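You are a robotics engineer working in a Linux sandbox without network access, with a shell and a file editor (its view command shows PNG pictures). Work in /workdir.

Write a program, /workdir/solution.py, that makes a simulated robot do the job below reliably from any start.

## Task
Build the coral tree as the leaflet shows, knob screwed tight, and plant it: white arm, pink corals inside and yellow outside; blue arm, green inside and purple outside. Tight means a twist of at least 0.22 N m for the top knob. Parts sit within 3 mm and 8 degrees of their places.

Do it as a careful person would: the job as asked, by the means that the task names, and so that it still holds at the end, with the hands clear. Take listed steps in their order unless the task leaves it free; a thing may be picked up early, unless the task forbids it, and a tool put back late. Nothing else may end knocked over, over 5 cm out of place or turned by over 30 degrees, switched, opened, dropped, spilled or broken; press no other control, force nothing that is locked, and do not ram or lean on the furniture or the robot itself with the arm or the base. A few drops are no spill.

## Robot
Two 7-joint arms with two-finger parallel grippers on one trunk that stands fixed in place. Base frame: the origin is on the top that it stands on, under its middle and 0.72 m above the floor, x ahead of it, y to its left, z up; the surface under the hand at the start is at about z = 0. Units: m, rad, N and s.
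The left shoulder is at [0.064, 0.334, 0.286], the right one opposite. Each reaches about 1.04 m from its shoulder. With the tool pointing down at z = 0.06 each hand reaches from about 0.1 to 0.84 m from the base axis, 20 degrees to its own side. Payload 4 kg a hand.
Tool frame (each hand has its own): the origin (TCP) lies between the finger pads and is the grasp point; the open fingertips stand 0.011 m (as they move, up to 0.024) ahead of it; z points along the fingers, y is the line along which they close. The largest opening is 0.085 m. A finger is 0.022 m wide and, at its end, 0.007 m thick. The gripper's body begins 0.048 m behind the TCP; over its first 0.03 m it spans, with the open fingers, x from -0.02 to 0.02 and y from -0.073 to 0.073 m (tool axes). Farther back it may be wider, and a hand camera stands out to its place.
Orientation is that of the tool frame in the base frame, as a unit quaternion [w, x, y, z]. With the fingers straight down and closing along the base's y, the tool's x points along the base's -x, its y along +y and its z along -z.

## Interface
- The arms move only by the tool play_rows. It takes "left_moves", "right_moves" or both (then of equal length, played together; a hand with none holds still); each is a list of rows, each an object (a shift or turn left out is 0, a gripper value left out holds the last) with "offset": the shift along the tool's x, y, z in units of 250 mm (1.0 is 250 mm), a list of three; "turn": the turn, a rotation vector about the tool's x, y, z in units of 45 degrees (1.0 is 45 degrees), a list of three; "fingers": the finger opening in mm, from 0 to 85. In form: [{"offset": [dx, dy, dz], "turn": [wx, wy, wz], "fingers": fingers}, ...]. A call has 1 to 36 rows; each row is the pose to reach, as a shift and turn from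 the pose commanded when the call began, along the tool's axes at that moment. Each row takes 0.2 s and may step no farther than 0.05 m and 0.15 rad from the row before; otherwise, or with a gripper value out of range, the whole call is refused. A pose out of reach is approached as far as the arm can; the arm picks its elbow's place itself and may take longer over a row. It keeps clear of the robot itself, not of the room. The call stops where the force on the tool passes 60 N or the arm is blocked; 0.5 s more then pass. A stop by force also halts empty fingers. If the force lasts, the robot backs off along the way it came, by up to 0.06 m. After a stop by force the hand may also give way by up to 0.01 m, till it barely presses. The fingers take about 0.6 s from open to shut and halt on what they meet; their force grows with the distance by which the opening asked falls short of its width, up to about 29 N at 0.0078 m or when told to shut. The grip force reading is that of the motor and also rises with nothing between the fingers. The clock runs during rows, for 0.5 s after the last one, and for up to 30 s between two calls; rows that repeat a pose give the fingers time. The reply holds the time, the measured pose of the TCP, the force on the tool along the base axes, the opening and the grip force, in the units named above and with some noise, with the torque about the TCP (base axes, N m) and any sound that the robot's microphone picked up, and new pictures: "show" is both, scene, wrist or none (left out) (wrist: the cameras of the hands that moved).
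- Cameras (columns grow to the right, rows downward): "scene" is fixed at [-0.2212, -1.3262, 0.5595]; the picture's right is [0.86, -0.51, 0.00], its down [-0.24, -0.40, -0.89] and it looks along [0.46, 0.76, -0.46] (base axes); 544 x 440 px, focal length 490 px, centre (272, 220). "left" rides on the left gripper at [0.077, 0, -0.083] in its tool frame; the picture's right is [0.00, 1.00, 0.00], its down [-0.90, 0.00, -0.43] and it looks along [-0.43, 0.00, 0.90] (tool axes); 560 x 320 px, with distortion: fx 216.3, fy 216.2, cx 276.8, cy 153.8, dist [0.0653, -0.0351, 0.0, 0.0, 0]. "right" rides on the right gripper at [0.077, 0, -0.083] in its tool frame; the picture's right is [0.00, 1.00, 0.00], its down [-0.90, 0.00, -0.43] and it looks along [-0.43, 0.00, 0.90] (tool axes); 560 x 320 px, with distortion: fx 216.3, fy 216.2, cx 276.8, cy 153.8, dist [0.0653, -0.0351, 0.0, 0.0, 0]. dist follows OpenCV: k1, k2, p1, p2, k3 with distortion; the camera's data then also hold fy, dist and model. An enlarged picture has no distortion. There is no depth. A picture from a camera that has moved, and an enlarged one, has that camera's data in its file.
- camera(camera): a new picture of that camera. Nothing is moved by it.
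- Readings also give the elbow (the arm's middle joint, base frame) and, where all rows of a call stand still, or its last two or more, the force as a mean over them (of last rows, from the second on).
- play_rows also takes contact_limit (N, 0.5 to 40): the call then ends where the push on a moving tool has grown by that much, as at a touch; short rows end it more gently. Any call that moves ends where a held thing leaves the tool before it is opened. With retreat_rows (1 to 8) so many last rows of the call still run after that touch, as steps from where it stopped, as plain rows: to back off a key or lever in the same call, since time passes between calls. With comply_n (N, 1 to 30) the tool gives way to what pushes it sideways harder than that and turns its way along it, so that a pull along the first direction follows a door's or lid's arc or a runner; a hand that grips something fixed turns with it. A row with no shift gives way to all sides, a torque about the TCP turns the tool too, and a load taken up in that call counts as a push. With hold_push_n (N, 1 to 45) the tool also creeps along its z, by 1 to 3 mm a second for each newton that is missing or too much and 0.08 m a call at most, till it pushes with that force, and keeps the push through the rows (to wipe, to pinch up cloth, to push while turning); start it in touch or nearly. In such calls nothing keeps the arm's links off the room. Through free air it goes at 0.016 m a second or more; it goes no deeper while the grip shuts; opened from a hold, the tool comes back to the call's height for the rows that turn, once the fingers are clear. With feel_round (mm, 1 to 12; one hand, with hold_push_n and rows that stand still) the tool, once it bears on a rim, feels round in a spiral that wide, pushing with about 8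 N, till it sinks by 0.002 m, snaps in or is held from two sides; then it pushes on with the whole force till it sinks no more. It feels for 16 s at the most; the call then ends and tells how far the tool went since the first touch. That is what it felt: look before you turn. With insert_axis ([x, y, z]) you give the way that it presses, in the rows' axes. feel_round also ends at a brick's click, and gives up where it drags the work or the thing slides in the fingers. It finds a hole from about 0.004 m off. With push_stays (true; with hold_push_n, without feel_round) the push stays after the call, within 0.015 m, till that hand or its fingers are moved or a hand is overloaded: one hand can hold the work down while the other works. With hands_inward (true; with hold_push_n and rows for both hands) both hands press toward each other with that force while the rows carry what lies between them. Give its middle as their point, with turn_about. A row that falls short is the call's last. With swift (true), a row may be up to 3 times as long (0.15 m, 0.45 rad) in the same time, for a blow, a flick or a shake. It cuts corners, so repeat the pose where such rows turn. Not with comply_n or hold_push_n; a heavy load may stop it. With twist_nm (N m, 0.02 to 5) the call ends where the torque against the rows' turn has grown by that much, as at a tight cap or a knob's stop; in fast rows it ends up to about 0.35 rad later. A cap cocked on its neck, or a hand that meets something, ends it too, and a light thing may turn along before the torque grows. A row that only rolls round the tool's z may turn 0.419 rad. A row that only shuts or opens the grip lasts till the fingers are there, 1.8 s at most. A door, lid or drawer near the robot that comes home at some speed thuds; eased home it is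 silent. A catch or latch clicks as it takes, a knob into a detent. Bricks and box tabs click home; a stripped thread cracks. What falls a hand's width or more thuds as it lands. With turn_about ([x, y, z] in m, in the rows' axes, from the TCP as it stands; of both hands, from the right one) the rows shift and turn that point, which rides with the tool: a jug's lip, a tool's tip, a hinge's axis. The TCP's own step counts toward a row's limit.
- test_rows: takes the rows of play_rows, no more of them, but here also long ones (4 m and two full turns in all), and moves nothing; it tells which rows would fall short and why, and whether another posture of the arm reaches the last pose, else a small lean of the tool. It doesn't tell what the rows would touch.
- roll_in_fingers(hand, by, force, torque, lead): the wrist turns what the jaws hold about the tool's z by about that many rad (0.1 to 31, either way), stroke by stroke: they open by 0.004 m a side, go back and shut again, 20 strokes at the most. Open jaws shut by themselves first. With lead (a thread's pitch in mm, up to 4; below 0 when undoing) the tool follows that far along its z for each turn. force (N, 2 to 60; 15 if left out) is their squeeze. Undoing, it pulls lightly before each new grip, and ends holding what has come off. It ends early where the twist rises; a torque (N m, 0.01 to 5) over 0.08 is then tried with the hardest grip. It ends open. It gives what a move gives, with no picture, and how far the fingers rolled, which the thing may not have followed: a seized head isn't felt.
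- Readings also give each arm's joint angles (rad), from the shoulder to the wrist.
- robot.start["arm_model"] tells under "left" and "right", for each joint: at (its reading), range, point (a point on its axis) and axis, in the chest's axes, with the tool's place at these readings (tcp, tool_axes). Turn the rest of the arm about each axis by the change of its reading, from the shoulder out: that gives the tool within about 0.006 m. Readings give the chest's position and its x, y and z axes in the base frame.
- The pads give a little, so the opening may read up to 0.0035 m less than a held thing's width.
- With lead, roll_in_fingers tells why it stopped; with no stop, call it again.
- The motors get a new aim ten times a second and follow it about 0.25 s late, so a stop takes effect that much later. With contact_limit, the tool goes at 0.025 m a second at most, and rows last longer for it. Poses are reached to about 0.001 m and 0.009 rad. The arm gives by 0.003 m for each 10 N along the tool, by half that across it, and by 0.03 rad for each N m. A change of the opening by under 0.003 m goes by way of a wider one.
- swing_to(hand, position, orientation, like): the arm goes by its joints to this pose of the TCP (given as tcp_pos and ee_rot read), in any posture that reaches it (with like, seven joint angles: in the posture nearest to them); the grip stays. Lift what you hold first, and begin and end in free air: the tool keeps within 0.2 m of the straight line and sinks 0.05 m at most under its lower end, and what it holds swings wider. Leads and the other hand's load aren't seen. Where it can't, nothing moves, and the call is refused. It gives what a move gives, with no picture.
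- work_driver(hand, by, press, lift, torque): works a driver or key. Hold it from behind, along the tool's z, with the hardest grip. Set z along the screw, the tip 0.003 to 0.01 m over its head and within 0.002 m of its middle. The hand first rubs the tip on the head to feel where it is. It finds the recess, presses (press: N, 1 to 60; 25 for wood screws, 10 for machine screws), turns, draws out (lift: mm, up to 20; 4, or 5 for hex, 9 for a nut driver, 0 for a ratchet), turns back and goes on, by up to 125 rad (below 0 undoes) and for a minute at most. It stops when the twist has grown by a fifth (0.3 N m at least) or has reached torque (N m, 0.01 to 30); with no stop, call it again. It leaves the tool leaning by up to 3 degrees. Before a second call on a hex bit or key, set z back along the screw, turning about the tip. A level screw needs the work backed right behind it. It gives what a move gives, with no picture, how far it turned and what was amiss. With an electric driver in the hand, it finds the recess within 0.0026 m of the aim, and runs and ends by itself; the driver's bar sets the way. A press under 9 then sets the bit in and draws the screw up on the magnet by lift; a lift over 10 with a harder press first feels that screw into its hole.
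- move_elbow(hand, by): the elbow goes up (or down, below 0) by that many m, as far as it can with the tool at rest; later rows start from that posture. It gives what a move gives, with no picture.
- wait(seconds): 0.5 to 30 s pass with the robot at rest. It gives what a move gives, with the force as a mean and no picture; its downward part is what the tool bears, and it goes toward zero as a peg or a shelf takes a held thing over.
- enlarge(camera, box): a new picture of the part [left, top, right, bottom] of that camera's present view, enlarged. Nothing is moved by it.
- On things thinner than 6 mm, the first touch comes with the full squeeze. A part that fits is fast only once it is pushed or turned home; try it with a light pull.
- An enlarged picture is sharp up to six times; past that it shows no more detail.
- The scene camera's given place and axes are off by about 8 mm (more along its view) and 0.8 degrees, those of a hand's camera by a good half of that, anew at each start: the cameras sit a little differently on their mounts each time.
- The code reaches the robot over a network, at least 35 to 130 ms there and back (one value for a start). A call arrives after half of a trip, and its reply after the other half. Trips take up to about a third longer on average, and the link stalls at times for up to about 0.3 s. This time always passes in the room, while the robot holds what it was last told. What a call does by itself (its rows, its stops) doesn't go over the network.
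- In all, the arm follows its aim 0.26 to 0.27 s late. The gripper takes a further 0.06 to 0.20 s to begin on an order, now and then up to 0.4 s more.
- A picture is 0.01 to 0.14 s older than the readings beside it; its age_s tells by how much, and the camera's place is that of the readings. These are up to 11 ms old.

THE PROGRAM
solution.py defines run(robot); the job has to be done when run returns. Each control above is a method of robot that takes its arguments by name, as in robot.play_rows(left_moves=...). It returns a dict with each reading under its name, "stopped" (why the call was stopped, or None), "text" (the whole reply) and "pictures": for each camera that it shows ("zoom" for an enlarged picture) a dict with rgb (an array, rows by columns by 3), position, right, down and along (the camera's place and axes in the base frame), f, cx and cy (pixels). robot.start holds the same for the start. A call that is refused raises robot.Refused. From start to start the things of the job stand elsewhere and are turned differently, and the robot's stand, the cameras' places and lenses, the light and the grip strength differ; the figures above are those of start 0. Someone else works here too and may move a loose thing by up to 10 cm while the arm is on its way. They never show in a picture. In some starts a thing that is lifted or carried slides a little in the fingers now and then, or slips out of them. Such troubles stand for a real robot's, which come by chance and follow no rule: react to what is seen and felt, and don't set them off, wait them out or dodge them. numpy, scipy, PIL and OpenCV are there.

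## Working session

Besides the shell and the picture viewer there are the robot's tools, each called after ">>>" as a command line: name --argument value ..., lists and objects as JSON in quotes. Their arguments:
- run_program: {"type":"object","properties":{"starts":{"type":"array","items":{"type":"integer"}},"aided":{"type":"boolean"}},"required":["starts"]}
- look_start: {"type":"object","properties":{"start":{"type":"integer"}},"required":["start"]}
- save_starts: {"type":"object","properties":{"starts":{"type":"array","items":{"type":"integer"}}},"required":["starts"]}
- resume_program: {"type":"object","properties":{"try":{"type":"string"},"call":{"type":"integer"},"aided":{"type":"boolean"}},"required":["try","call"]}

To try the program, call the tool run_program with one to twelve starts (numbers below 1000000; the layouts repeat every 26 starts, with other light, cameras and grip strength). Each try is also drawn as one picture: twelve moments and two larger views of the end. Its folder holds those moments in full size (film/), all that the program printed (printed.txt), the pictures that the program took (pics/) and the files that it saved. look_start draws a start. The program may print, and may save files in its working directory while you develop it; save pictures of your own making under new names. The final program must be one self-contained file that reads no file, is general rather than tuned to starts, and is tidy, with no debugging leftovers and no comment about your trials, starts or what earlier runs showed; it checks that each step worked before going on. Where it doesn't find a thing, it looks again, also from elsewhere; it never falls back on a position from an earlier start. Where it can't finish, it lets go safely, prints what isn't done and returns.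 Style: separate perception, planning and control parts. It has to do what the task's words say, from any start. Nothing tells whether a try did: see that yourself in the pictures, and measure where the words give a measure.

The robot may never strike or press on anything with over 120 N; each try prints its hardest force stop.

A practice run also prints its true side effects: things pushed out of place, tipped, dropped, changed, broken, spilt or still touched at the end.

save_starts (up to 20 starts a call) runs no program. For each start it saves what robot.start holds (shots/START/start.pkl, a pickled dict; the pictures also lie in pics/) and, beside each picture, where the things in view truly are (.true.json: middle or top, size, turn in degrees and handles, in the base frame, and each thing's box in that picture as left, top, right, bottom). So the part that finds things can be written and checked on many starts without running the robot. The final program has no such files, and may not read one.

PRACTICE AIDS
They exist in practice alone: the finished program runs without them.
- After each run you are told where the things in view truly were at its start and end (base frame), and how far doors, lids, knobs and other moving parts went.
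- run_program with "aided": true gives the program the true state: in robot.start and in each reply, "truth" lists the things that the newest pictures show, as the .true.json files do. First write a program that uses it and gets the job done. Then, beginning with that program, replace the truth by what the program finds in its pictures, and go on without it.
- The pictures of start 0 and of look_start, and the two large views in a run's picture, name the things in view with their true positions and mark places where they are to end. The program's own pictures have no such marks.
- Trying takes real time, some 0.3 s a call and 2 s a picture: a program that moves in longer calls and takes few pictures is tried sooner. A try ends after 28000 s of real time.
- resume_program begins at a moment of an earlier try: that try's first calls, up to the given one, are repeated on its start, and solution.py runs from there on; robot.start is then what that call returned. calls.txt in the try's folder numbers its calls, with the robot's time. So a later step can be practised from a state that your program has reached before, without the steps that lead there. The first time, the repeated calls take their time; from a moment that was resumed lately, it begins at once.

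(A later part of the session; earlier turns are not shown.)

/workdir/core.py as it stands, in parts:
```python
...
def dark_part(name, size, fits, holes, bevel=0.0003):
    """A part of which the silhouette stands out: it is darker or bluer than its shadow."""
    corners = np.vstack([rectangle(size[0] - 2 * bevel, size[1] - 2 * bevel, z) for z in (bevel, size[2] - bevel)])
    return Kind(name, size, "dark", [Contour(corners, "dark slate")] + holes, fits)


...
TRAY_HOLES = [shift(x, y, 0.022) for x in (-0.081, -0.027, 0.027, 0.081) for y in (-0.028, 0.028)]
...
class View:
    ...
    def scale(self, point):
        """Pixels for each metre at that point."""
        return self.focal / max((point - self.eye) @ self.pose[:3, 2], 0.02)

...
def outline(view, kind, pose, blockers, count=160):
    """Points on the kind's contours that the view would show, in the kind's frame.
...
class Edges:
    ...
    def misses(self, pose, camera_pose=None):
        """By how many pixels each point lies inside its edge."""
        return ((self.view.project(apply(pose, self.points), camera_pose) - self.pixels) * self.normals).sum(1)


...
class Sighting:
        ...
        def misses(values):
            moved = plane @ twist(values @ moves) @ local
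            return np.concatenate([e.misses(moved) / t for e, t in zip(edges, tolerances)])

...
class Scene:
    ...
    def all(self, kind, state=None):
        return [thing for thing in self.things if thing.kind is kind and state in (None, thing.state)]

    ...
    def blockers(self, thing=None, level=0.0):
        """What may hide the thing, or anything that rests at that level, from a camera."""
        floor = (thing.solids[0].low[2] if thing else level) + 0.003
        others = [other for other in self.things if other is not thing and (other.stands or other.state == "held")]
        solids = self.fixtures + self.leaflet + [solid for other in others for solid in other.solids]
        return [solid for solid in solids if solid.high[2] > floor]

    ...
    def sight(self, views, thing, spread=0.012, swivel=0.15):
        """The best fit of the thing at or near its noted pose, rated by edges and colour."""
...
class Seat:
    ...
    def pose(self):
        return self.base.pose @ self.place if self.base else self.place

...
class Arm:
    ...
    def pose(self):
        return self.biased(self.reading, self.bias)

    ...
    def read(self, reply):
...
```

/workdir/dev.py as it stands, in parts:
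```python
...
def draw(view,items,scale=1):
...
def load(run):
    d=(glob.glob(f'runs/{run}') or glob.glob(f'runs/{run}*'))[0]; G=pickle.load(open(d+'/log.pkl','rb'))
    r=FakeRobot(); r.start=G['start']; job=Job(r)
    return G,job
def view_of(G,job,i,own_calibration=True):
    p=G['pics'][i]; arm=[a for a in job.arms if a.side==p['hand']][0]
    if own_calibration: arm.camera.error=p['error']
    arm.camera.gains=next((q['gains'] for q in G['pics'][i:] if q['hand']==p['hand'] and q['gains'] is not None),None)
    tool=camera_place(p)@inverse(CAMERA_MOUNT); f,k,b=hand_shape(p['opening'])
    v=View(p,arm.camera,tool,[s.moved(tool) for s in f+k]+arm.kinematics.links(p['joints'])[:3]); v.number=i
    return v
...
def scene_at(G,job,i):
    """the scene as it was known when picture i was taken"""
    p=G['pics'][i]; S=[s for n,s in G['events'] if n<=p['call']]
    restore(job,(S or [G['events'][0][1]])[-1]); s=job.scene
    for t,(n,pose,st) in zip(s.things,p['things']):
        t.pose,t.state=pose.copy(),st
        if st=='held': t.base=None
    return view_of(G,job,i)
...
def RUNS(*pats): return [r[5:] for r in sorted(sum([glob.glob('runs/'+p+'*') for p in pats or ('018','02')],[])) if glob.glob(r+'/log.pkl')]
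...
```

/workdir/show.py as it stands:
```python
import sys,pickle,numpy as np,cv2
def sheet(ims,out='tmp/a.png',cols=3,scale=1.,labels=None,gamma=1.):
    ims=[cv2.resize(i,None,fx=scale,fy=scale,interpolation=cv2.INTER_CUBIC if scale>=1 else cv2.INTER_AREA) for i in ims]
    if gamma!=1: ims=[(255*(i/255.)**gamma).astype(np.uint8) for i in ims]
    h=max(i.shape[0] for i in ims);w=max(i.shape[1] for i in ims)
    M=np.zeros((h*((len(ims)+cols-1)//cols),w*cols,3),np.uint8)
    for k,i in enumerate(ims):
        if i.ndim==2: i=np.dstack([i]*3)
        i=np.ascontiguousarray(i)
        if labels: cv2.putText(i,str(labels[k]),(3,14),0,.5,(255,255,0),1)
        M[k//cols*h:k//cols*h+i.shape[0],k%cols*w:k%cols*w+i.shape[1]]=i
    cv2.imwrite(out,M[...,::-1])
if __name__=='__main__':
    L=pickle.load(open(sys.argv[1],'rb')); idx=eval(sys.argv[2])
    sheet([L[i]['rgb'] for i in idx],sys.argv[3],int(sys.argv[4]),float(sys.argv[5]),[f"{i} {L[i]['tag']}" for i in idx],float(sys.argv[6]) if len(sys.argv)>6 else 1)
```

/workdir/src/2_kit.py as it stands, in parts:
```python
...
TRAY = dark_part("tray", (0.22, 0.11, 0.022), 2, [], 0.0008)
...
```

```bash
cd /workdir && cat > t55.py <<'EOF'
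from dev import *
G,job=load('029_start216'); ims=[]
scene_at(G,job,15); s=job.scene; tray=s.all(TRAY)[0]
job.arms[1].camera.error=[p['error'] for p in G['pics'] if p['hand']=='left'][-1]
for i in (10,12):
    v=view_of(G,job,i,False); seen=s.sight([v],tray)
    e=seen.edges[0]; m=e.misses(seen.pose)/v.scale(tray.middle)*1e3
    print(seen.quality,np.percentile(m,(10,25,50,75,90)),[ (z,np.percentile(m[abs(e.points[:,2]-z)<1e-4],(10,50,90))) for z in (0,TRAY.size[2]) if (abs(e.points[:,2]-z)<1e-4).any()])
    ims.append(draw(v,[('',seen)],1))
sheet(ims,'tmp/a.png',2,1.,['',''])
EOF
python t55.py; cat src/2_kit.py | sed -n 1,150p
```

```text
0.644858497594762 [0.04 0.52 0.86 1.15 1.38] []
0.6077597372255535 [0.03 0.71 0.94 1.22 1.37] []

# ======================================================================================
# The kit, the leaflet's steps and the shape of the robot
# ======================================================================================


@dataclass(eq=False)
class Contour:
    """A convex shape whose outline shows in a picture: one of its cues is higher inside than outside."""
    corners: np.ndarray
    cues: str                       # names, parted by spaces
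    facing: np.ndarray = None       # set for a flat shape, which is seen from this side only
    is_hole: bool = False

    def shows(self, eye, up):
        """Whether it shows to that eye. A face does so only if it is lit from above."""
        if self.facing is None:
            return True
        if not self.is_hole and up @ self.facing < 0.5:
            return False
        sight = eye - self.corners.mean(0)
        return sight @ self.facing > 0.15 * np.linalg.norm(sight)


@dataclass(eq=False)
class Kind:
    """A kind of thing. Its frame lies in the middle of its body's underside, x along the long side."""
    name: str
    size: tuple                     # of the body, which is what the fingers hold
    colour: str
    contours: list
    fits: int = 2                   # in how many turns about z it fits its seat; 0 for any
    is_round: bool = False
    extras: list = field(default_factory=list)      # solids besides the body
    peg: float = 0.0                # length of the peg under the body

    def __post_init__(self):
        self.solids = [slab(*self.size[:2], 0, self.size[2], is_round=self.is_round)] + self.extras
        self.middle = Z * self.size[2] / 2
        self.corners = np.vstack([solid.corners() for solid in self.solids])
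        self.grip_floor = 0.0018 if self.size[2] < 0.02 else max(0.005, self.size[2] - 0.028)
        self.radius = max(np.linalg.norm(c.corners - self.middle, axis=1).max() for c in self.contours)


def through_holes(height, square=True, round_at=(), radius=0.0055, colour="dark"):
    holes = []
    for z, facing in ((height, Z), (0.0, -Z)):
        shapes = [rectangle(0.021, 0.021, z)] * square + [ring(radius, z, x) for x in round_at]
        holes += [Contour(shape, "warm" if colour == "blue" else "dark", facing, is_hole=True) for shape in shapes]
    return holes


def bright_part(name, size, colour, fits, round_at=(), is_round=False):
    """A part whose upper face stands out from its shaded sides."""
    corners = np.vstack([ring(size[0] / 2, z, corners=36) if is_round else rectangle(*size[:2], z) for z in (size[2], 0.0)])
    faces = [Contour(corners[(corners - corners.mean(0)) @ facing > 0], colour, facing)
             for facing in (Z, -Z) + (X, -X, Y, -Y) * (not is_round)]
    return Kind(name, size, colour, faces + through_holes(size[2], True, round_at, colour=colour), fits, is_round)


def dark_part(name, size, fits, holes, bevel=0.0003):
    """A part of which the silhouette stands out: it is darker or bluer than its shadow."""
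    corners = np.vstack([rectangle(size[0] - 2 * bevel, size[1] - 2 * bevel, z) for z in (bevel, size[2] - bevel)])
    return Kind(name, size, "dark", [Contour(corners, "dark slate")] + holes, fits)


@lru_cache(None)
def close_up(kind):
    """The kind as it shows between the fingers: by its top as well as its silhouette, against any background."""
    faces = [contour for contour in kind.contours if not contour.is_hole]
    if faces[0].facing is not None:
        more = [Contour(np.vstack([face.corners for face in faces]), kind.colour + " white dark")]
    else:
        more = [Contour(faces[0].corners[4:], "white dark", Z)] * (kind.colour == "dark")
    return replace(kind, contours=kind.contours + more)


@lru_cache(None)
def peg_hole(colour):
    """The mouth of a hole for a coral's peg in a face of that colour."""
    return Kind("hole", (0.011, 0.011, 0.0), colour, through_holes(0.0, False, (0.0,), colour=colour)[:1], 0, True)


def coral(colour, height):
    """A coloured crown on a grey disc with a peg. Its frame lies level with the tray's top when it stands there."""
    disc = Contour(np.vstack([ring(0.0137, 0.002), ring(0.0137, 0.012)]), "white slate")
    peg = Contour(np.vstack([ring(0.0048, 0.002), ring(0.0048, -0.013), ring(0.0035, -0.016)]), "white slate")
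    return Kind(colour + " coral", (0.028, 0.028, 0.008), colour, [disc, peg], 0, True,
                [cylinder(0.027, 0.010, height), cylinder(0.010, -0.016, 0)], peg=0.016)


def rests(kind):
    """The poses in which the kind can lie on a level face: upright, and for a stocky one on its side."""
    is_stocky = kind.size[2] > 0.8 * kind.size[0]
    return [np.eye(4)] + [shift(z=kind.size[0] / 2) @ turn(Y * np.pi / 2)] * is_stocky


PLATE_TOP, POST_TOP, STUD_TOP, PIN_TOP = 0.012, 0.168, 0.185, 0.033
PINS = [(x, y) for x in (-0.072, 0.072) for y in (-0.016, 0.016)]
TRAY_HOLES = [shift(x, y, 0.022) for x in (-0.081, -0.027, 0.027, 0.081) for y in (-0.028, 0.028)]

STAND = Kind("stand", (0.22, 0.13, PLATE_TOP), "slate",
             [Contour(rectangle(0.219, 0.129, PLATE_TOP - 0.0003), "slate", Z),
              Contour(np.vstack([ring(0.004, POST_TOP), ring(0.004, STUD_TOP - 0.001)]), "white")],
             extras=[slab(0.02, 0.02, 0, POST_TOP), cylinder(0.009, POST_TOP, STUD_TOP)]
             + [cylinder(0.009, 0, PIN_TOP, x, y) for x, y in PINS])
TRAY = dark_part("tray", (0.22, 0.11, 0.022), 2, [], 0.0008)
WEIGHT = dark_part("ballast weight", (0.06, 0.048, 0.016), 2, through_holes(0.016, False, (-0.016, 0.016), 0.005), 0.0005)
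SHORT_COLLAR = dark_part("short collar", (0.03, 0.03, 0.025), 4, through_holes(0.025))
LONG_COLLAR = bright_part("long collar", (0.03, 0.03, 0.05), "white", 4)
WHITE_ARM = bright_part("white arm", (0.31, 0.036, 0.012), "white", 2, (-0.13, -0.08, 0.08, 0.13))
BLUE_ARM = bright_part("blue arm", (0.26, 0.036, 0.012), "blue", 2, (-0.11, -0.06, 0.06, 0.11))
TAG = bright_part("number tag", (0.048, 0.048, 0.008), "yellow", 4, is_round=True)
KNOB = Kind("top knob", (0.036, 0.036, 0.035), "orange",
            [Contour(np.vstack([ring(0.0177, 0.0), ring(0.0177, 0.026), ring(0.011, 0.035)]), "orange")], 0, True)
PINK, GREEN, YELLOW, PURPLE = coral("pink", 0.038), coral("green", 0.030), coral("yellow", 0.053), coral("purple", 0.045)
ARMS, CORALS = (WHITE_ARM, BLUE_ARM), (PINK, GREEN, YELLOW, PURPLE)

LEAFLET_WIDTH, LEAFLET_SLOPE = 0.42, 62 * DEGREE
THREAD_LENGTH, THREAD_PITCH = 0.005, 0.001
TIGHT = 0.22


@dataclass(eq=False)
class Step:
    """A step of the leaflet: a part sinks by `depth` into its seat, which is given in the frame of its base."""
    kind: Kind
    base: Kind
    seat: np.ndarray
    depth: float


def leaflet_steps():
    steps = [Step(WEIGHT, STAND, on_table(x, 0, 90 * DEGREE, PLATE_TOP), PIN_TOP - PLATE_TOP) for x in (-0.072, 0.072)]
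    height = PLATE_TOP
    for kind, yaw in ((LONG_COLLAR, 0), (WHITE_ARM, 0), (LONG_COLLAR, 0), (BLUE_ARM, 90), (SHORT_COLLAR, 0), (TAG, 0)):
        steps.append(Step(kind, STAND, on_table(0, 0, yaw * DEGREE, height), STUD_TOP - height))
        height += kind.size[2]
    steps.append(Step(KNOB, STAND, shift(z=height + THREAD_LENGTH), STUD_TOP - height - THREAD_LENGTH))
    for kind, base, x in ((PINK, WHITE_ARM, 0.08), (YELLOW, WHITE_ARM, 0.13),
                          (GREEN, BLUE_ARM, 0.06), (PURPLE, BLUE_ARM, 0.11)):
        steps += [Step(kind, base, shift(side * x, 0, base.size[2]), kind.peg) for side in (-1, 1)]
    return steps


STEPS = leaflet_steps()
KIT = [STAND, TRAY] + [step.kind for step in STEPS]

WIDE_OPEN = 0.085
CAMERA_MOUNT = shift(0.077, 0, -0.0827) @ turn(Y * -25.5 * DEGREE) @ turn(Z * 90 * DEGREE)
```

View /workdir/tmp/a.png

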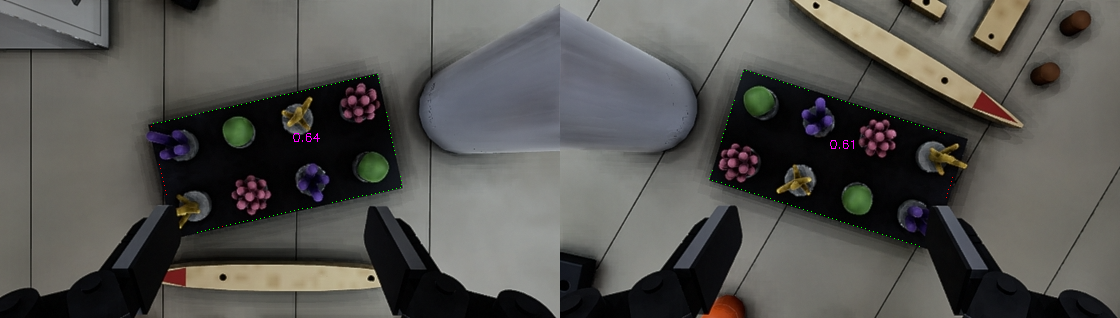

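```bash
cd /workdir && cat > t55.py <<'EOF'
from dev import *
for run in RUNS('026','027','029'):
    G,job=load(run); L=G['pics']
    I=[i for i,p in enumerate(L) if 'survey/review' in p['tag']][:2]
    if not I: continue
    out=[]
    for i in I+[2,3,4]:
        scene_at(G,job,I[0]); v=view_of(G,job,i,False); s=job.scene; tray=s.all(TRAY)[0]
        if outline(v,TRAY,tray.pose,s.blockers(tray))[3]<.5: continue
        seen=s.sight([v],tray); e=seen.edges[0]; m=e.misses(seen.pose)/v.scale(tray.middle)*1e3
        out.append('%.2f/%.2f'%(seen.quality,np.median(m)))
    print(run,*out)
EOF
python t55.py
```

```text
(no output)
```

```bash
cd /workdir && python - <<'EOF'
from dev import *
G,job=load('029_start216'); print([p['tag'] for p in G['pics'][:12]])
EOF
sed -i "s#'survey/review' in#'inspect' in#" t55.py; python t55.py
```

```text
['ld/survey/find_stand/look_at', 'ld/survey/find_stand/look_at', 'ld/survey/find_stand/look_at', 'ld/survey/find_stand/look_at', 'ld/survey/find_stand/look_at', 'build/survey/look_at', 'build/survey/look_at', 'eview/inspect/glance/look_at', 'eview/inspect/glance/look_at', 'fetch/calibrate/look_at', 'fetch/calibrate/look_at', 'fetch/calibrate/look_at']
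026_start104 0.64/0.65 0.58/0.72 0.52/2.15 0.85/1.10
026_start105 0.60/0.81 0.56/0.91 0.71/0.94 0.75/1.07
026_start121 0.60/0.85 0.57/0.88 0.53/1.84 0.89/0.27
026_start122 0.64/0.14 0.67/0.43 0.60/1.42 0.77/1.10
026_start126 0.62/0.71 0.55/0.85 0.62/1.33 0.75/0.47
026_start127 0.56/0.84 0.56/0.86 0.61/0.49 0.90/0.20
026_start128 0.58/0.92 0.55/0.61 0.54/2.16 0.75/0.50
026_start129 0.68/0.39 0.61/0.68 0.66/1.32 0.91/0.23
027_start106 0.54/1.07 0.51/1.13 0.52/2.02 0.76/1.00
027_start107 0.63/0.12 0.51/0.74 0.50/1.49 0.86/0.51
027_start108 0.56/0.91 0.40/1.62 0.48/2.05 0.62/1.04
027_start109 0.54/1.11 0.59/0.74 0.48/2.64 0.70/0.86
027_start111 0.72/0.72 0.68/0.61 0.61/0.97 0.83/0.86
027_start112 0.52/1.64 0.57/-0.15
027_start115 0.62/0.46 0.56/0.79 0.64/1.10 0.80/0.76
027_start119 0.57/0.85 0.54/1.08 0.55/2.20 0.71/1.50
027_start120 0.53/0.99 0.50/1.05 0.50/2.55 0.76/1.40
027_start148 0.73/0.38 0.60/0.95 0.77/0.27 0.77/1.22
029_start214 0.59/0.95 0.39/1.74 0.61/1.57 0.77/1.25
029_start216 0.55/0.82 0.78/0.05 0.65/0.40 0.57/1.41
029_start217 0.66/0.74 0.60/0.95 0.72/-0.06
029_start218 0.60/0.02 0.45/0.08 0.49/2.15 0.91/0.25
029_start220 0.81/0.41 0.72/0.59 0.63/1.52 0.92/0.09
029_start221 0.55/0.10 0.55/0.07 0.91/-0.03
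029_start222 0.60/0.67 0.44/0.01 0.64/1.24 0.85/0.67
029_start224 0.58/0.91 0.52/1.07 0.55/1.79 0.78/1.28
029_start227 0.58/0.98 0.75/0.07 0.83/0.23
029_start228 0.64/0.53 0.45/0.28 0.53/1.37 0.90/0.35
029_start229 0.62/0.01 0.68/0.02 0.52/0.35 0.88/0.24
029_start231 0.60/0.85 0.60/0.77 0.70/0.54 0.93/0.07
```

```bash
cd /workdir && ls shots | tr '\n' ' '; ls shots/1 shots/1/pics; cat > t55.py <<'EOF'
from dev import *
import core
def truth(n):
    for f in glob.glob(f'shots/{n%26}/**/*.true.json',recursive=True):
        t=json.load(open(f)); t=t['things'] if isinstance(t,dict) else t
        for x in t:
            if 'tray' in x['name'] and abs(max(x['size'])-.22)<.01: return x
R={b:[] for b in (.0008,.0003,0.,)}
for run in RUNS('026','027','029'):
    G,job=load(run); L=G['pics']; x=truth(int(run.split('start')[1]))
    I=[i for i,p in enumerate(L) if 'inspect' in p['tag']][:2]
    if not I or not x: continue
    out=[]
    for b in R:
        TRAY.contours=dark_part("tray", (0.22, 0.11, 0.022), 2, [], b).contours
        scene_at(G,job,I[0]); V=[view_of(G,job,i,False) for i in I]; s=job.scene; tray=s.all(TRAY)[0]
        seen=s.sight(V,tray); d=(seen.pose[:2,3]-x['centre'][:2])*1e3
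        R[b].append((seen.quality,*abs(d))); out.append('%.2f %s'%(seen.quality,d))
    print(run,(tray.pose[:2,3]-x['centre'][:2])*1e3,*out)
for b in R: print(b,np.percentile(R[b],(0,50,90,100),axis=0).T)
EOF
python t55.py
```

```text
0 1 10 11 12 13 14 15 16 17 18 19 2 20 21 22 23 24 25 26 27 3 4 5 52 6 7 8 9 shots/1:
pics
start.pkl

shots/1/pics:
000_left.json
000_left.png
000_left.true.json
000_right.json
000_right.png
000_right.true.json
000_scene.json
000_scene.png
000_scene.true.jsonTraceback (most recent call last):
  File "/workdir/t55.py", line 20, in <module>
    for b in R: print(b,np.percentile(R[b],(0,50,90,100),axis=0).T)
                        ~~~~~~~~~~~~~^^^^^^^^^^^^^^^^^^^^^^^^^^^
    return _quantile_unchecked(
        a, q, axis, out, overwrite_input, method, keepdims, weights)
    return _ureduce(a,
                    func=_quantile_ureduce_func,
    ...<5 lines>...
                    overwrite_input=overwrite_input,
                    method=method)
    r = func(a, **kwargs)
    result = _quantile(arr,
                       quantiles=q,
    ...<2 lines>...
                       out=out,
                       weights=wgt)
    slices_having_nans = np.isnan(arr[-1, ...])
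                                  ~~~^^^^^^^^^
IndexError: index -1 is out of bounds for axis 0 with size 0
```

```bash
cd /workdir && python - <<'EOF'
import json
t=json.load(open('shots/1/pics/000_scene.true.json')); t=t['things'] if isinstance(t,dict) else t
print([(x['name'],x.get('size')) for x in t]); print(t[0])
EOF
```

```text
[('ballast weight', [0.048, 0.06, 0.016]), ('ballast weight', [0.048, 0.06, 0.016]), ('long collar', [0.03, 0.03, 0.05]), ('white arm', [0.31, 0.036, 0.012]), ('long collar', [0.03, 0.03, 0.05]), ('blue arm', [0.26, 0.036, 0.012]), ('short collar', [0.03, 0.03, 0.025]), ('number tag', [0.048, 0.048, 0.008]), ('pink coral', [0.028, 0.028, 0.054]), ('pink coral', [0.028, 0.028, 0.054]), ('yellow coral', [0.028, 0.029, 0.069]), ('yellow coral', [0.028, 0.029, 0.069]), ('green coral', [0.028, 0.028, 0.046]), ('green coral', [0.028, 0.028, 0.046]), ('purple coral', [0.031, 0.028, 0.061]), ('purple coral', [0.031, 0.028, 0.061])]
{'name': 'ballast weight', 'centre': [0.215, -0.334, 0.008], 'size': [0.048, 0.06, 0.016], 'yaw': -106.0, 'tilt': 0, 'foot_top_z': [0.0, 0.016], 'box': [165, 225, 195, 243]}
```

```bash
cd /workdir && cat > t55.py <<'EOF'
from dev import *
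import core
def truth(n):
    C=set()
    for f in glob.glob(f'shots/{n%26}/**/*.true.json',recursive=True):
        t=json.load(open(f)); t=t['things'] if isinstance(t,dict) else t
        C|={tuple(x['centre'][:2]) for x in t if x['name'].endswith(' coral')}
    return np.array(list(C))
def off(pose,C):
    H=(pose@TRAY_HOLES)[:,:2,3]; d=H[None]-C[:,None]; k=np.linalg.norm(d,axis=2).argmin(1); d=d[np.arange(len(C)),k]
    return np.linalg.norm(d.mean(0))*1e3, np.linalg.norm(d,axis=1).max()*1e3
R={b:[] for b in (.0008,.0003,0.,)}; O=[]
for run in RUNS('026','027','029'):
    G,job=load(run); L=G['pics']; C=truth(int(run.split('start')[1]))
    I=[i for i,p in enumerate(L) if 'inspect' in p['tag']][:2]
    if not I or not len(C): continue
    out=[]
    for b in R:
        TRAY.contours=dark_part("tray", (0.22, 0.11, 0.022), 2, [], b).contours
        scene_at(G,job,I[0]); V=[view_of(G,job,i,False) for i in I]; s=job.scene; tray=s.all(TRAY)[0]
        seen=s.sight(V,tray); d=np.array(off(seen.pose,C))
        R[b].append((seen.quality,*abs(d))); out.append('%.2f %s'%(seen.quality,d))
    O.append(off(tray.pose,C))
    print(run,np.array(O[-1]),*out)
print(np.percentile(O,(0,50,90,100),axis=0).T)
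for b in R: print(b,np.percentile(R[b],(0,50,90,100),axis=0).T)
EOF
python t55.py
```

```text
026_start104 [0.37 0.79] 0.60 [1.92 2.41] 0.79 [1.24 1.56] 0.93 [0.85 1.31]
026_start105 [0.65 1.22] 0.60 [2.45 3.06] 0.82 [1.53 1.89] 0.95 [1.15 1.54]
026_start121 [1.77 2.33] 0.58 [0.84 1.57] 0.84 [0.16 0.78] 0.95 [0.59 1.19]
026_start122 [1.56 2.07] 0.56 [2.5  3.17] 0.72 [1.58 2.02] 0.86 [0.96 1.35]
026_start126 [2.14 2.52] 0.59 [2.97 3.72] 0.75 [1.94 2.41] 0.90 [1.5  1.85]
026_start127 [1.31 1.94] 0.56 [2.84 3.66] 0.75 [1.87 2.44] 0.88 [1.33 1.86]
026_start128 [1.4  1.59] 0.56 [2.2  2.75] 0.79 [1.32 1.81] 0.92 [0.83 1.26]
026_start129 [1.09 1.73] 0.66 [2.42 2.85] 0.78 [1.22 1.72] 0.93 [0.96 1.41]
027_start106 [1.18 1.89] 0.53 [2.45 3.37] 0.73 [1.53 1.95] 0.89 [1.04 1.52]
027_start107 [2.24 2.86] 0.59 [2.69 3.03] 0.77 [1.44 1.75] 0.85 [0.84 1.31]
027_start108 [1.65 2.56] 0.56 [2.45 2.98] 0.74 [1.41 1.91] 0.79 [0.65 1.21]
027_start109 [0.8  1.24] 0.56 [2.01 2.9 ] 0.74 [1.07 1.56] 0.87 [0.61 1.14]
027_start111 [1.59 1.99] 0.65 [0.77 1.36] 0.84 [0.2  0.84] 0.86 [0.33 0.93]
027_start112 [3.04 3.41] 0.00 [3.04 3.41] 0.00 [3.04 3.41] 0.00 [3.04 3.41]
027_start115 [0.82 1.13] 0.59 [0.79 1.28] 0.76 [0.25 0.65] 0.88 [0.29 0.78]
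027_start119 [0.45 1.17] 0.55 [2.09 2.3 ] 0.70 [1.26 1.38] 0.84 [0.76 1.13]
027_start120 [0.25 0.89] 0.52 [1.82 2.83] 0.73 [1.02 1.75] 0.87 [0.44 1.1 ]
027_start148 [0.59 1.01] 0.66 [1.8  2.39] 0.77 [0.67 1.08] 0.91 [0.14 0.59]
029_start214 [0.98 1.24] 0.54 [1.53 1.84] 0.82 [0.41 0.83] 0.93 [0.43 0.86]
029_start216 [1.55 2.04] 0.62 [2.17 2.72] 0.79 [1.32 1.75] 0.89 [0.94 1.33]
029_start217 [0.85 1.44] 0.61 [1.81 2.57] 0.88 [0.9 1.5] 0.96 [0.5  1.07]
029_start218 [1.88 2.28] 0.57 [2.92 3.4 ] 0.74 [2.13 2.61] 0.76 [1.6  2.11]
029_start220 [1.06 1.52] 0.74 [1.67 2.67] 0.86 [0.77 1.7 ] 0.91 [0.43 1.15]
029_start221 [2.78 3.42] 0.55 [3.35 3.53] 0.65 [1.79 2.24] 0.80 [1.25 1.56]
029_start222 [1.24 1.54] 0.54 [2.66 2.96] 0.77 [1.86 2.13] 0.89 [1.2  1.46]
029_start224 [0.3  0.85] 0.55 [1.82 2.75] 0.78 [0.94 1.68] 0.93 [0.38 1.12]
029_start227 [1.45 2.04] 0.64 [2.44 3.27] 0.75 [1.44 2.2 ] 0.89 [0.83 1.47]
029_start228 [2.01 2.44] 0.58 [2.36 2.77] 0.81 [1.15 1.56] 0.90 [0.62 1.07]
029_start229 [3.   3.45] 0.49 [3.11 3.6 ] 0.71 [1.95 2.47] 0.78 [1.56 2.08]
029_start231 [0.35 0.93] 0.60 [2.05 2.39] 0.77 [1.57 2.01] 0.86 [1.18 1.63]
[[0.25 1.27 2.3  3.04]
 [0.79 1.81 2.92 3.45]]
0.0008 [[0.   0.58 0.65 0.74]
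 [0.77 2.28 2.97 3.35]
 [1.28 2.84 3.54 3.72]]
0.0003 [[0.   0.77 0.84 0.88]
 [0.16 1.32 1.94 3.04]
 [0.65 1.75 2.44 3.41]]
0.0 [[0.   0.89 0.94 0.96]
 [0.14 0.84 1.51 3.04]
 [0.59 1.31 1.88 3.41]]
```

```bash
cd /workdir && python - <<'EOF'
s=open('t55.py').read()
s=s.replace("(.0008,.0003,0.,)","[(.22,.11,.022),(.2206,.1106,.022),(.221,.111,.022),(.22,.11,.023),(.22,.11,.024),(.22,.11,.025),(.2194,.1094,.024)]").replace('(0.22, 0.11, 0.022), 2, [], b)','b, 2, [], 0.)').replace("    print(run,np.array","    0 and print(run,np.array").replace("if not I or","if '112' in run or not I or").replace("axis=0).T)","axis=0).T.ravel())")
exec(s)
EOF
```

```text
[0.25 1.24 2.16 3.   0.79 1.73 2.62 3.45]
(0.22, 0.11, 0.022) [0.76 0.89 0.94 0.96 0.14 0.83 1.36 1.6  0.59 1.31 1.85 2.11]
(0.2206, 0.1106, 0.022) [0.76 0.94 0.97 0.99 0.06 0.66 1.04 1.24 0.67 1.03 1.53 1.77]
(0.221, 0.111, 0.022) [0.76 0.94 0.97 0.97 0.09 0.63 0.93 1.08 0.77 1.12 1.43 1.58]
(0.22, 0.11, 0.023) [0.82 0.95 0.98 0.99 0.11 0.6  0.96 1.1  0.74 1.08 1.45 1.62]
(0.22, 0.11, 0.024) [0.75 0.97 0.98 0.99 0.16 0.58 0.89 1.24 0.66 1.04 1.42 1.83]
(0.22, 0.11, 0.025) [0.66 0.9  0.94 0.98 0.19 0.7  0.99 1.64 0.74 1.17 1.45 2.24]
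(0.2194, 0.1094, 0.024) [0.82 0.96 0.98 0.99 0.11 0.59 0.95 1.04 0.71 1.04 1.43 1.64]
```

```bash
cd /workdir && python - <<'EOF'
import json
t=json.load(open('shots/1/pics/000_scene.true.json')); t=t['things'] if isinstance(t,dict) else t
print([(x['name'],x['foot_top_z']) for x in t if 'coral' in x['name']])
EOF
./lg.sh 029_start216 "FETCH.*pink" 220 | head -60; sed -n 150,235p src/2_kit.py
```

```text
[('pink coral', [0.006, 0.06]), ('pink coral', [0.006, 0.06]), ('yellow coral', [0.006, 0.075]), ('yellow coral', [0.006, 0.075]), ('green coral', [0.006, 0.052]), ('green coral', [0.006, 0.052]), ('purple coral', [0.006, 0.067]), ('purple coral', [0.006, 0.067])]
 914.8 FETCH pink coral left tilt -12 off 2 gap 11 cost 1.52 (pick 0.91) from [271.2 412.2 22.] yaw 12.7 lean 0.0 to [241.5 -50.9 74.] yaw -75.1 lean 0.0
 917.7 play 1 #354 l [250.4 416.1 164.4] yaw -89.8 lean 154.7 err [-0.1 -0.4 -0.3] F [-0.6 -0.2 0.6] M [0.02 0.02 0.] op 50.4 
 926.0 swing #355 l [273.6 412.9 129.3] yaw 12.5 lean 168.2 err [-0.1 0.2 -0.1] F [-0.2 0.2 0.3] M [0.01 -0.02 0.] op 50.4 
 927.1 pic 59 attempt/_fetch/fetch 
 927.1 lacks pink coral False (array([[0.92, 0. , 0. , 0.]]), array([0.37]))
 928.3 play 2 #358 l [273.9 412.9 129.3] yaw 12.5 lean 168.4 err [0.3 0.2 -0.1] F [0.3 0.7 -0.3] M [0. -0.01 0.03] op 50.4 
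 932.4 play 17 {cl: 5} #359 l [274.1 412.2 48.8] yaw 12.5 lean 168.3 err [0.5 -0.5 -0.6] F [-0.1 0.7 -0.3] M [-0.01 -0.02 0.02] op 50.4 
 933.6 play 1 #360 l [274.4 412.2 48.6] yaw 12.5 lean 168.2 err [0.8 -0.5 -0.8] F [0.6 0.2 0.] M [-0.03 -0.01 0.] op 28.3 
 935.1 play 4 #361 l [274.3 412.3 68.5] yaw 12.5 lean 168.2 err [0.7 -0.4 -0.9] F [0. 0.1 0.1] M [0. -0.02 0.] op 28.3 
 936.3 play 3 #362 l [274.7 411.8 129.1] yaw 12.5 lean 168.2 err [1.1 -0.9 -0.3] F [0.4 0.5 -0.7] M [0. -0.05 0.01] op 28.3 
 941.0 swing #363 l [241.9 -54.4 240.1] yaw -75.0 lean 168.2 err [-0.4 -0.5 -0.5] F [0.5 0.5 0.2] M [-0.02 0.01 -0.03] op 28.3 
 942.2 play 3 #364 l [241.8 -52.5 159.8] yaw -75.0 lean 168.2 err [-0.5 1.4 -0.8] F [-0.6 0.4 -0.7] M [0. 0. -0.02] op 28.3 
 943.4 pic 60 attempt/deliver/check_aim 
 943.4 seen hole update_by_hole q 0.98 sight 1.00 col 0.00 d [0.64 0.06 0.] tool [0.11 -0.64 -0.02] rot [0.19 -0. 0.93]
 944.5 play 2 #367 l [243.3 -53.4 161.2] yaw -75.0 lean 168.2 err [0.4 0.5 0.6] F [0.3 -0.2 -0.7] M [0. 0. 0.02] op 28.3 
 946.6 play 7 {cl: 8} #368 l [243.7 -53.6 128.1] yaw -75.0 lean 168.2 err [0.8 0.3 -0.5] F [0.9 0.3 0.1] M [0.04 0. 0.02] op 28.3 
 948.4 play 4 {cl: 8} #369 l [243.2 -53.9 116.5] yaw -75.0 lean 168.2 err [0.3 -0. -0.] F [0.8 -1.1 1.4] M [-0.01 -0.03 -0.01] op 28.3 stopped in row 4 (left hand): CONTACT; the commanded pose now lies on the row's line,
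 953.6 text: ['the left tool went since the first touch: [-0.0004, 0.0023, -0.0177]']
 953.6 play 2 {'hold_push_n': 8, 'feel_round': 4} #370 l [242.9 -51.8 98.7] yaw -75.5 lean 168.1 err [0. 0. 0.] F [-0.5 0. 1.8] M [0.02 -0.03 0.02] op 28.3 stopped in row 2 (left hand): it sank and bears again, or is hel
 954.7 play 1 #371 l [242.9 -51.8 98.6] yaw -75.5 lean 168.0 err [0. 0. -0.1] F [0.6 -0.2 -0.1] M [-0.01 0.02 0.03] op 40.7 
 955.9 play 3 #372 l [243.1 -51.9 119.1] yaw -75.5 lean 168.1 err [0.2 -0.1 0.4] F [0.6 -0.3 -0.5] M [0.04 0.01 -0.01] op 40.7 
 957.4 play 4 #373 l [242.9 -51.3 180.5] yaw -75.5 lean 168.1 err [0. 0.5 1.8] F [-0.1 0.1 0.4] M [-0.02 0. 0.] op 40.7 
 960.5 swing #374 l [224.7 59.5 327.1] yaw -60.0 lean 155.0 err [-0.1 0.2 -0.5] F [0.7 -0.8 0.7] M [0. -0.02 0.01] op 40.7 
 961.6 pic 61 eview/inspect/glance/look_at 
 970.7 swing #377 l [272.2 11.8 327.3] yaw 150.1 lean 155.0 err [-0.3 0.1 -0.2] F [-0.6 0.1 -0.2] M [0.01 -0.01 -0.03] op 40.7 
 971.8 pic 62 eview/inspect/glance/look_at 
 971.8 seen stand sight2 q 0.94 sight 0.59 col 0.91 d [-0.58 0.09 0.] tool [-0.34 0.46 -0.16] rot [0.01 0. -0.03]
 971.8 lacks pink coral False (array([[0.93, 0. , 0. , 0.]]), array([0.86]))
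 971.8 reviewed [('stand', '[241.7 29.2 0.] yaw 89.7'), ('blue arm', '[241.7 29.2 124.] yaw -0.6'), ('white arm', '[241.7 29.2 62.] yaw 89.9'), ('tray', '[251. 378.9 0.] yaw 12.7')]
 971.8 FETCH pink coral right tilt -12 off 2 gap 11 cost 2.96 (pick 1.03) from [178.1 333.9 22.] yaw 12.7 lean 0.0 to [241.8 109.2 74.] yaw 74.9 lean 0.0
 974.5 play 1 #380 r [178. -583.5 449.7] yaw -64.9 lean 179.8 err [-0.2 0.2 -0.3] F [-0.4 0.2 -0.2] M [-0.04 -0.02 0.02] op 50.3 
 979.5 swing #381 l [396.2 352.4 396.6] yaw -72.5 lean 167.7 err [-0.2 -0.1 -0.] F [0.2 0.4 0.4] M [0.02 -0.01 -0.02] op 40.7 
 984.3 swing #382 l [178.1 583.4 449.9] yaw 65.2 lean 179.9 err [-0.4 -0.4 -0.1] F [0.7 -0.3 0.9] M [-0.01 0. 0.02] op 40.7 
 988.3 swing #383 r [541.5 -267.5 392.] yaw -26.1 lean 174.9 err [0.2 -0. -0.3] F [0.1 0.2 -0.3] M [-0.01 0.02 0.04] op 50.3 
 992.1 swing #384 r [197.1 293.4 233.7] yaw 12.6 lean 168.0 err [-0.3 -0. 0.3] F [-0.3 0.6 0.2] M [0.05 0.02 -0.03] op 50.3 
 993.4 play 3 #385 r [197.3 294.2 192.2] yaw 12.6 lean 167.9 err [-0.2 0.8 -1.1] F [0.8 0.1 0.] M [0. 0.02 0.02] op 50.3 
 994.6 play 3 #386 r [197.9 318.1 160.9] yaw 12.6 lean 167.9 err [0.4 0.7 -0.4] F [0.9 -0.5 -0.8] M [0.03 -0.03 0.02] op 50.3 
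 995.8 play 2 #387 r [180. 335.1 128.9] yaw 12.6 lean 167.9 err [-0.5 0.7 -0.4] F [0.1 1.4 0.4] M [-0.01 0.01 -0.03] op 50.3 
 997.0 pic 63 attempt/_fetch/fetch 
 997.0 lacks pink coral False (array([[0.92, 0. , 0. , 0.]]), array([0.39]))
 998.2 play 2 #390 r [180.6 334.9 129.2] yaw 12.6 lean 168.0 err [0. 0.5 -0.2] F [0.1 0.6 -0.1] M [-0.01 0.01 -0.02] op 50.3 
1002.2 play 17 {cl: 5} #391 r [180.5 334.7 50.5] yaw 12.6 lean 168.0 err [-0.1 0.3 1.1] F [-0.1 0.2 0.3] M [-0.01 0. 0.01] op 50.3 
1004.0 play 1 #392 r [180.6 334.6 50.3] yaw 12.6 lean 168.0 err [0. 0.2 0.9] F [-0.2 0.4 0.7] M [-0.01 0. -0.04] op 27.8 
1005.4 play 4 #393 r [180.7 334.8 70.] yaw 12.6 lean 168.0 err [0.1 0.4 0.6] F [0.3 1.7 0.4] M [-0.05 -0.03 -0.03] op 27.8 
1006.7 play 3 #394 r [179.7 335. 128.9] yaw 12.6 lean 168.0 err [-0.9 0.6 -0.5] F [-0.8 0.7 -0.1] M [0.01 0.02 0.04] op 27.8 
1011.2 swing #395 r [243. 111.9 161.9] yaw 74.8 lean 168.1 err [0.5 0.3 -0.4] F [-0.7 0.5 -0.5] M [0.02 0. 0.03] op 27.8 
1012.3 pic 64 attempt/deliver/check_aim 
1012.3 seen hole update_by_hole q 0.96 sight 1.00 col 0.00 d [-1.31 1.07 0.] tool [0.68 -1.54 -0.15] rot [0.11 -0. 0.5]
1013.5 play 2 #398 r [241.2 112.4 161.8] yaw 74.8 lean 168.0 err [0.1 -0.3 -0.5] F [0. -0.3 0.2] M [-0.02 -0.01 0.] op 27.8 
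1015.6 play 7 {cl: 8} #399 r [240.9 113.2 129.2] yaw 74.8 lean 168.0 err [-0.2 0.5 -1.1] F [-0.2 -0.9 -0.5] M [-0.01 0.02 -0.05] op 27.8 
1017.0 play 4 {cl: 8} #400 r [241.3 112.3 114.1] yaw 74.8 lean 168.0 err [0.2 -0.4 -0.2] F [0. 1.1 -0.1] M [0. 0.01 0.] op 27.8 
1018.9 play 6 {cl: 8} #401 r [241.6 112.2 102.1] yaw 74.9 lean 167.9 err [0.5 -0.5 -0.5] F [-0.4 0.1 -0.4] M [-0.02 0.02 0.] op 27.8 
1019.9 play 1 #402 r [241.6 112.6 102.4] yaw 74.8 lean 168.0 err [0.5 -0.1 -0.2] F [0.1 1.1 -0.2] M [-0.02 0.02 0.02] op 39.5 
1021.4 play 4 #403 r [240.9 113.2 122.7] yaw 74.8 lean 168.0 err [-0.2 0.5 0.1] F [0.1 -0.3 -0.2] M [0.05 -0.04 0.02] op 39.5 
1022.8 play 4 #404 r [242. 113.3 182.7] yaw 74.8 lean 168.0 err [0.9 0.6 0.1] F [-0.3 0.6 -0.5] M [0.01 -0.01 -0.01] op 39.5 
1022.8 FETCH yellow coral right tilt -12 off -2 gap 11 cost 1.40 (pick 0.39) from [230.8 345.7 22.] yaw 12.7 lean 0.0 to [240.2 -99.7 74.] yaw 74.9 lean 0.0
1024.7 play 1 #405 r [242. 113.3 182.2] yaw 74.9 lean 167.9 err [0.9 0.6 -0.4] F [0.1 0.2 0.7] M [0.02 0. -0.03] op 49.9 
1033.6 swing #406 r [246.8 326.4 160.7] yaw -122.5 lean 168.3 err [0.3 -0.3 -0.7] F [-0.1 -0.2 -0.1] M [0.02 -0.02 0.03] op 49.9 
1034.8 play 3 #407 r [229.5 344.3 129.3] yaw -122.3 lean 167.9 err [0. 0.7 -0.1] F [-0.2 0.1 -0.1] M [0.02 -0.01 -0.02] op 49.9 
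1036.0 pic 65 attempt/_fetch/fetch 
CAMERA_MOUNT = shift(0.077, 0, -0.0827) @ turn(Y * -25.5 * DEGREE) @ turn(Z * 90 * DEGREE)
TRUNK = [cylinder(0.11, 0, 0.1), block((-0.12, 0.08), (-0.03, 0.03), (0, 0.105)), rod((0, 0, 0.1), (-0.2, 0, 0.85), 0.06)]


def fingertip(opening):
    """How far the fingertips stand ahead of the TCP: they move on an arc."""
    return 0.05715 * np.sqrt(1 - ((opening / 2 - 0.0052) / 0.05715) ** 2) - 0.0327


def hand_shape(opening):
    """The hand in the tool frame, as three lists of solids: fingers, knuckles, and all behind them."""
    half, tip = opening / 2, fingertip(opening)
    fingers, knuckles = [], []
    for side in (-1, 1):
        fingers += [block((-0.011, 0.011), side * np.add(half, (0, 0.007)), (tip - 0.038, tip)),
                    block((-0.009, 0.009), side * np.add(half, (0.005, 0.0145)), (tip - 0.038, tip - 0.008))]
        knuckles += [block((-0.019, 0.019), side * np.add(half, (0, 0.034)), (tip - 0.054, tip - 0.036)),
                     block((-0.020, 0.020), (side * 0.3 * half, side * min(half + 0.046, 0.075)), (-0.056, tip - 0.050))]
    behind = [block((-0.020, 0.020), (-0.073, 0.073), (-0.100, -0.048)),        # body
              block((-0.055, -0.031), (-0.013, 0.013), (-0.126, -0.084)),       # cable socket
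              block((0.067, 0.102), (-0.014, 0.014), (-0.119, -0.083)),         # hand camera
              block((0.036, 0.072), (-0.010, 0.010), (-0.128, -0.098)),         # its stalk
              block((0.038, 0.081), (-0.047, 0.047), (-0.178, -0.142)),         # housing on the wrist
              cylinder(0.080, -0.150, -0.086)]                                  # coupling
    return fingers, knuckles, behind


class Kinematics:
    """An arm whose shoulder axes meet, as do those of its wrist; with all joints at zero it points straight up."""

    def __init__(self, model, chest):
        placed, points, axes = chest, [], []
        for reading, point, axis in zip(model["at"], model["point"], np.array(model["axis"])):
            points.append(apply(placed, point))
            axes.append(placed[:3, :3] @ axis)
            placed = placed @ frame(point) @ turn(-reading * axis) @ inverse(frame(point))
        tool = placed @ frame(model["tcp"], np.transpose(model["tool_axes"]))
        self.signs = np.sign(np.sum(axes, axis=1))
        self.shoulder = np.r_[points[0][:2], points[1][2]]
        self.lengths = np.diff([points[1][2], points[3][2], points[5][2], tool[2, 3]])
        self.flange = frame(rotation=tool[:3, :3])
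        self.low, self.high = np.transpose(model["range"])
        self.column = cylinder(0.115, 0, self.shoulder[2] + 0.14, *self.shoulder[:2])

    def forward(self, joints):
        """The places of the elbow and the wrist, and the tool's pose."""
        a = self.signs * joints
        pose, places = frame(self.shoulder), []
        for k, length in enumerate(self.lengths):
            pose = pose @ turn(Z * a[2 * k]) @ turn(Y * a[2 * k + 1]) @ shift(z=length)
            places.append(pose[:3, 3])
        return places[0], places[1], pose @ turn(Z * a[6]) @ self.flange

    def wrist(self, tool):
        return tool[:3, 3] - self.lengths[2] * tool[:3, 2]

    def solve(self, tool, near=None):
        """The joint angles that give this pose with the elbow up, or None; `near` keeps the wrist from flipping."""
        upper, fore, _ = self.lengths
        x, y, z = self.wrist(tool) - self.shoulder
        bend = (x * x + y * y + z * z - upper ** 2 - fore ** 2) / (2 * upper * fore)
        if abs(bend) > 0.95:
            return None
        swing, elbow = math.atan2(y, x), math.acos(bend)
        lift = math.atan2(math.hypot(x, y), z) - math.atan2(fore * math.sin(elbow), upper + fore * bend)
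        rest = (turn(Z * swing) @ turn(Y * (lift + elbow))).T @ tool @ self.flange.T
        side = math.copysign(1, rest[0, 2] if near is None else
                             rest[0, 2] * math.cos(near[4]) + rest[1, 2] * math.sin(self.signs[4] * near[4]))
        return self.signs * (swing, lift, 0, elbow, math.atan2(side * rest[1, 2], side * rest[0, 2]),
                             side * math.acos(max(-1, min(1, rest[2, 2]))),
                             math.atan2(side * rest[2, 1], -side * rest[2, 0]))

    def strain(self, joints):
        """A cost that rises near the joints' ends."""
        if joints is None:
            return math.inf
        left = np.minimum(joints - self.low, self.high - joints)
        left[3] = min(left[3], joints[3] - 0.3)
        return math.inf if left.min() < 0.03 else float((np.maximum(1 - left / 0.25, 0) ** 2).sum())

    def links(self, joints):
        """The upper arm, in three pieces, the forearm and the wrist as solids."""
        elbow, wrist, tool = self.forward(joints)
        ends = np.vstack([np.linspace(self.shoulder, elbow, 4), wrist, apply(tool, -0.15 * Z)])
        return [rod(a, b, 0.1) for a, b in zip(ends, ends[1:])]
```

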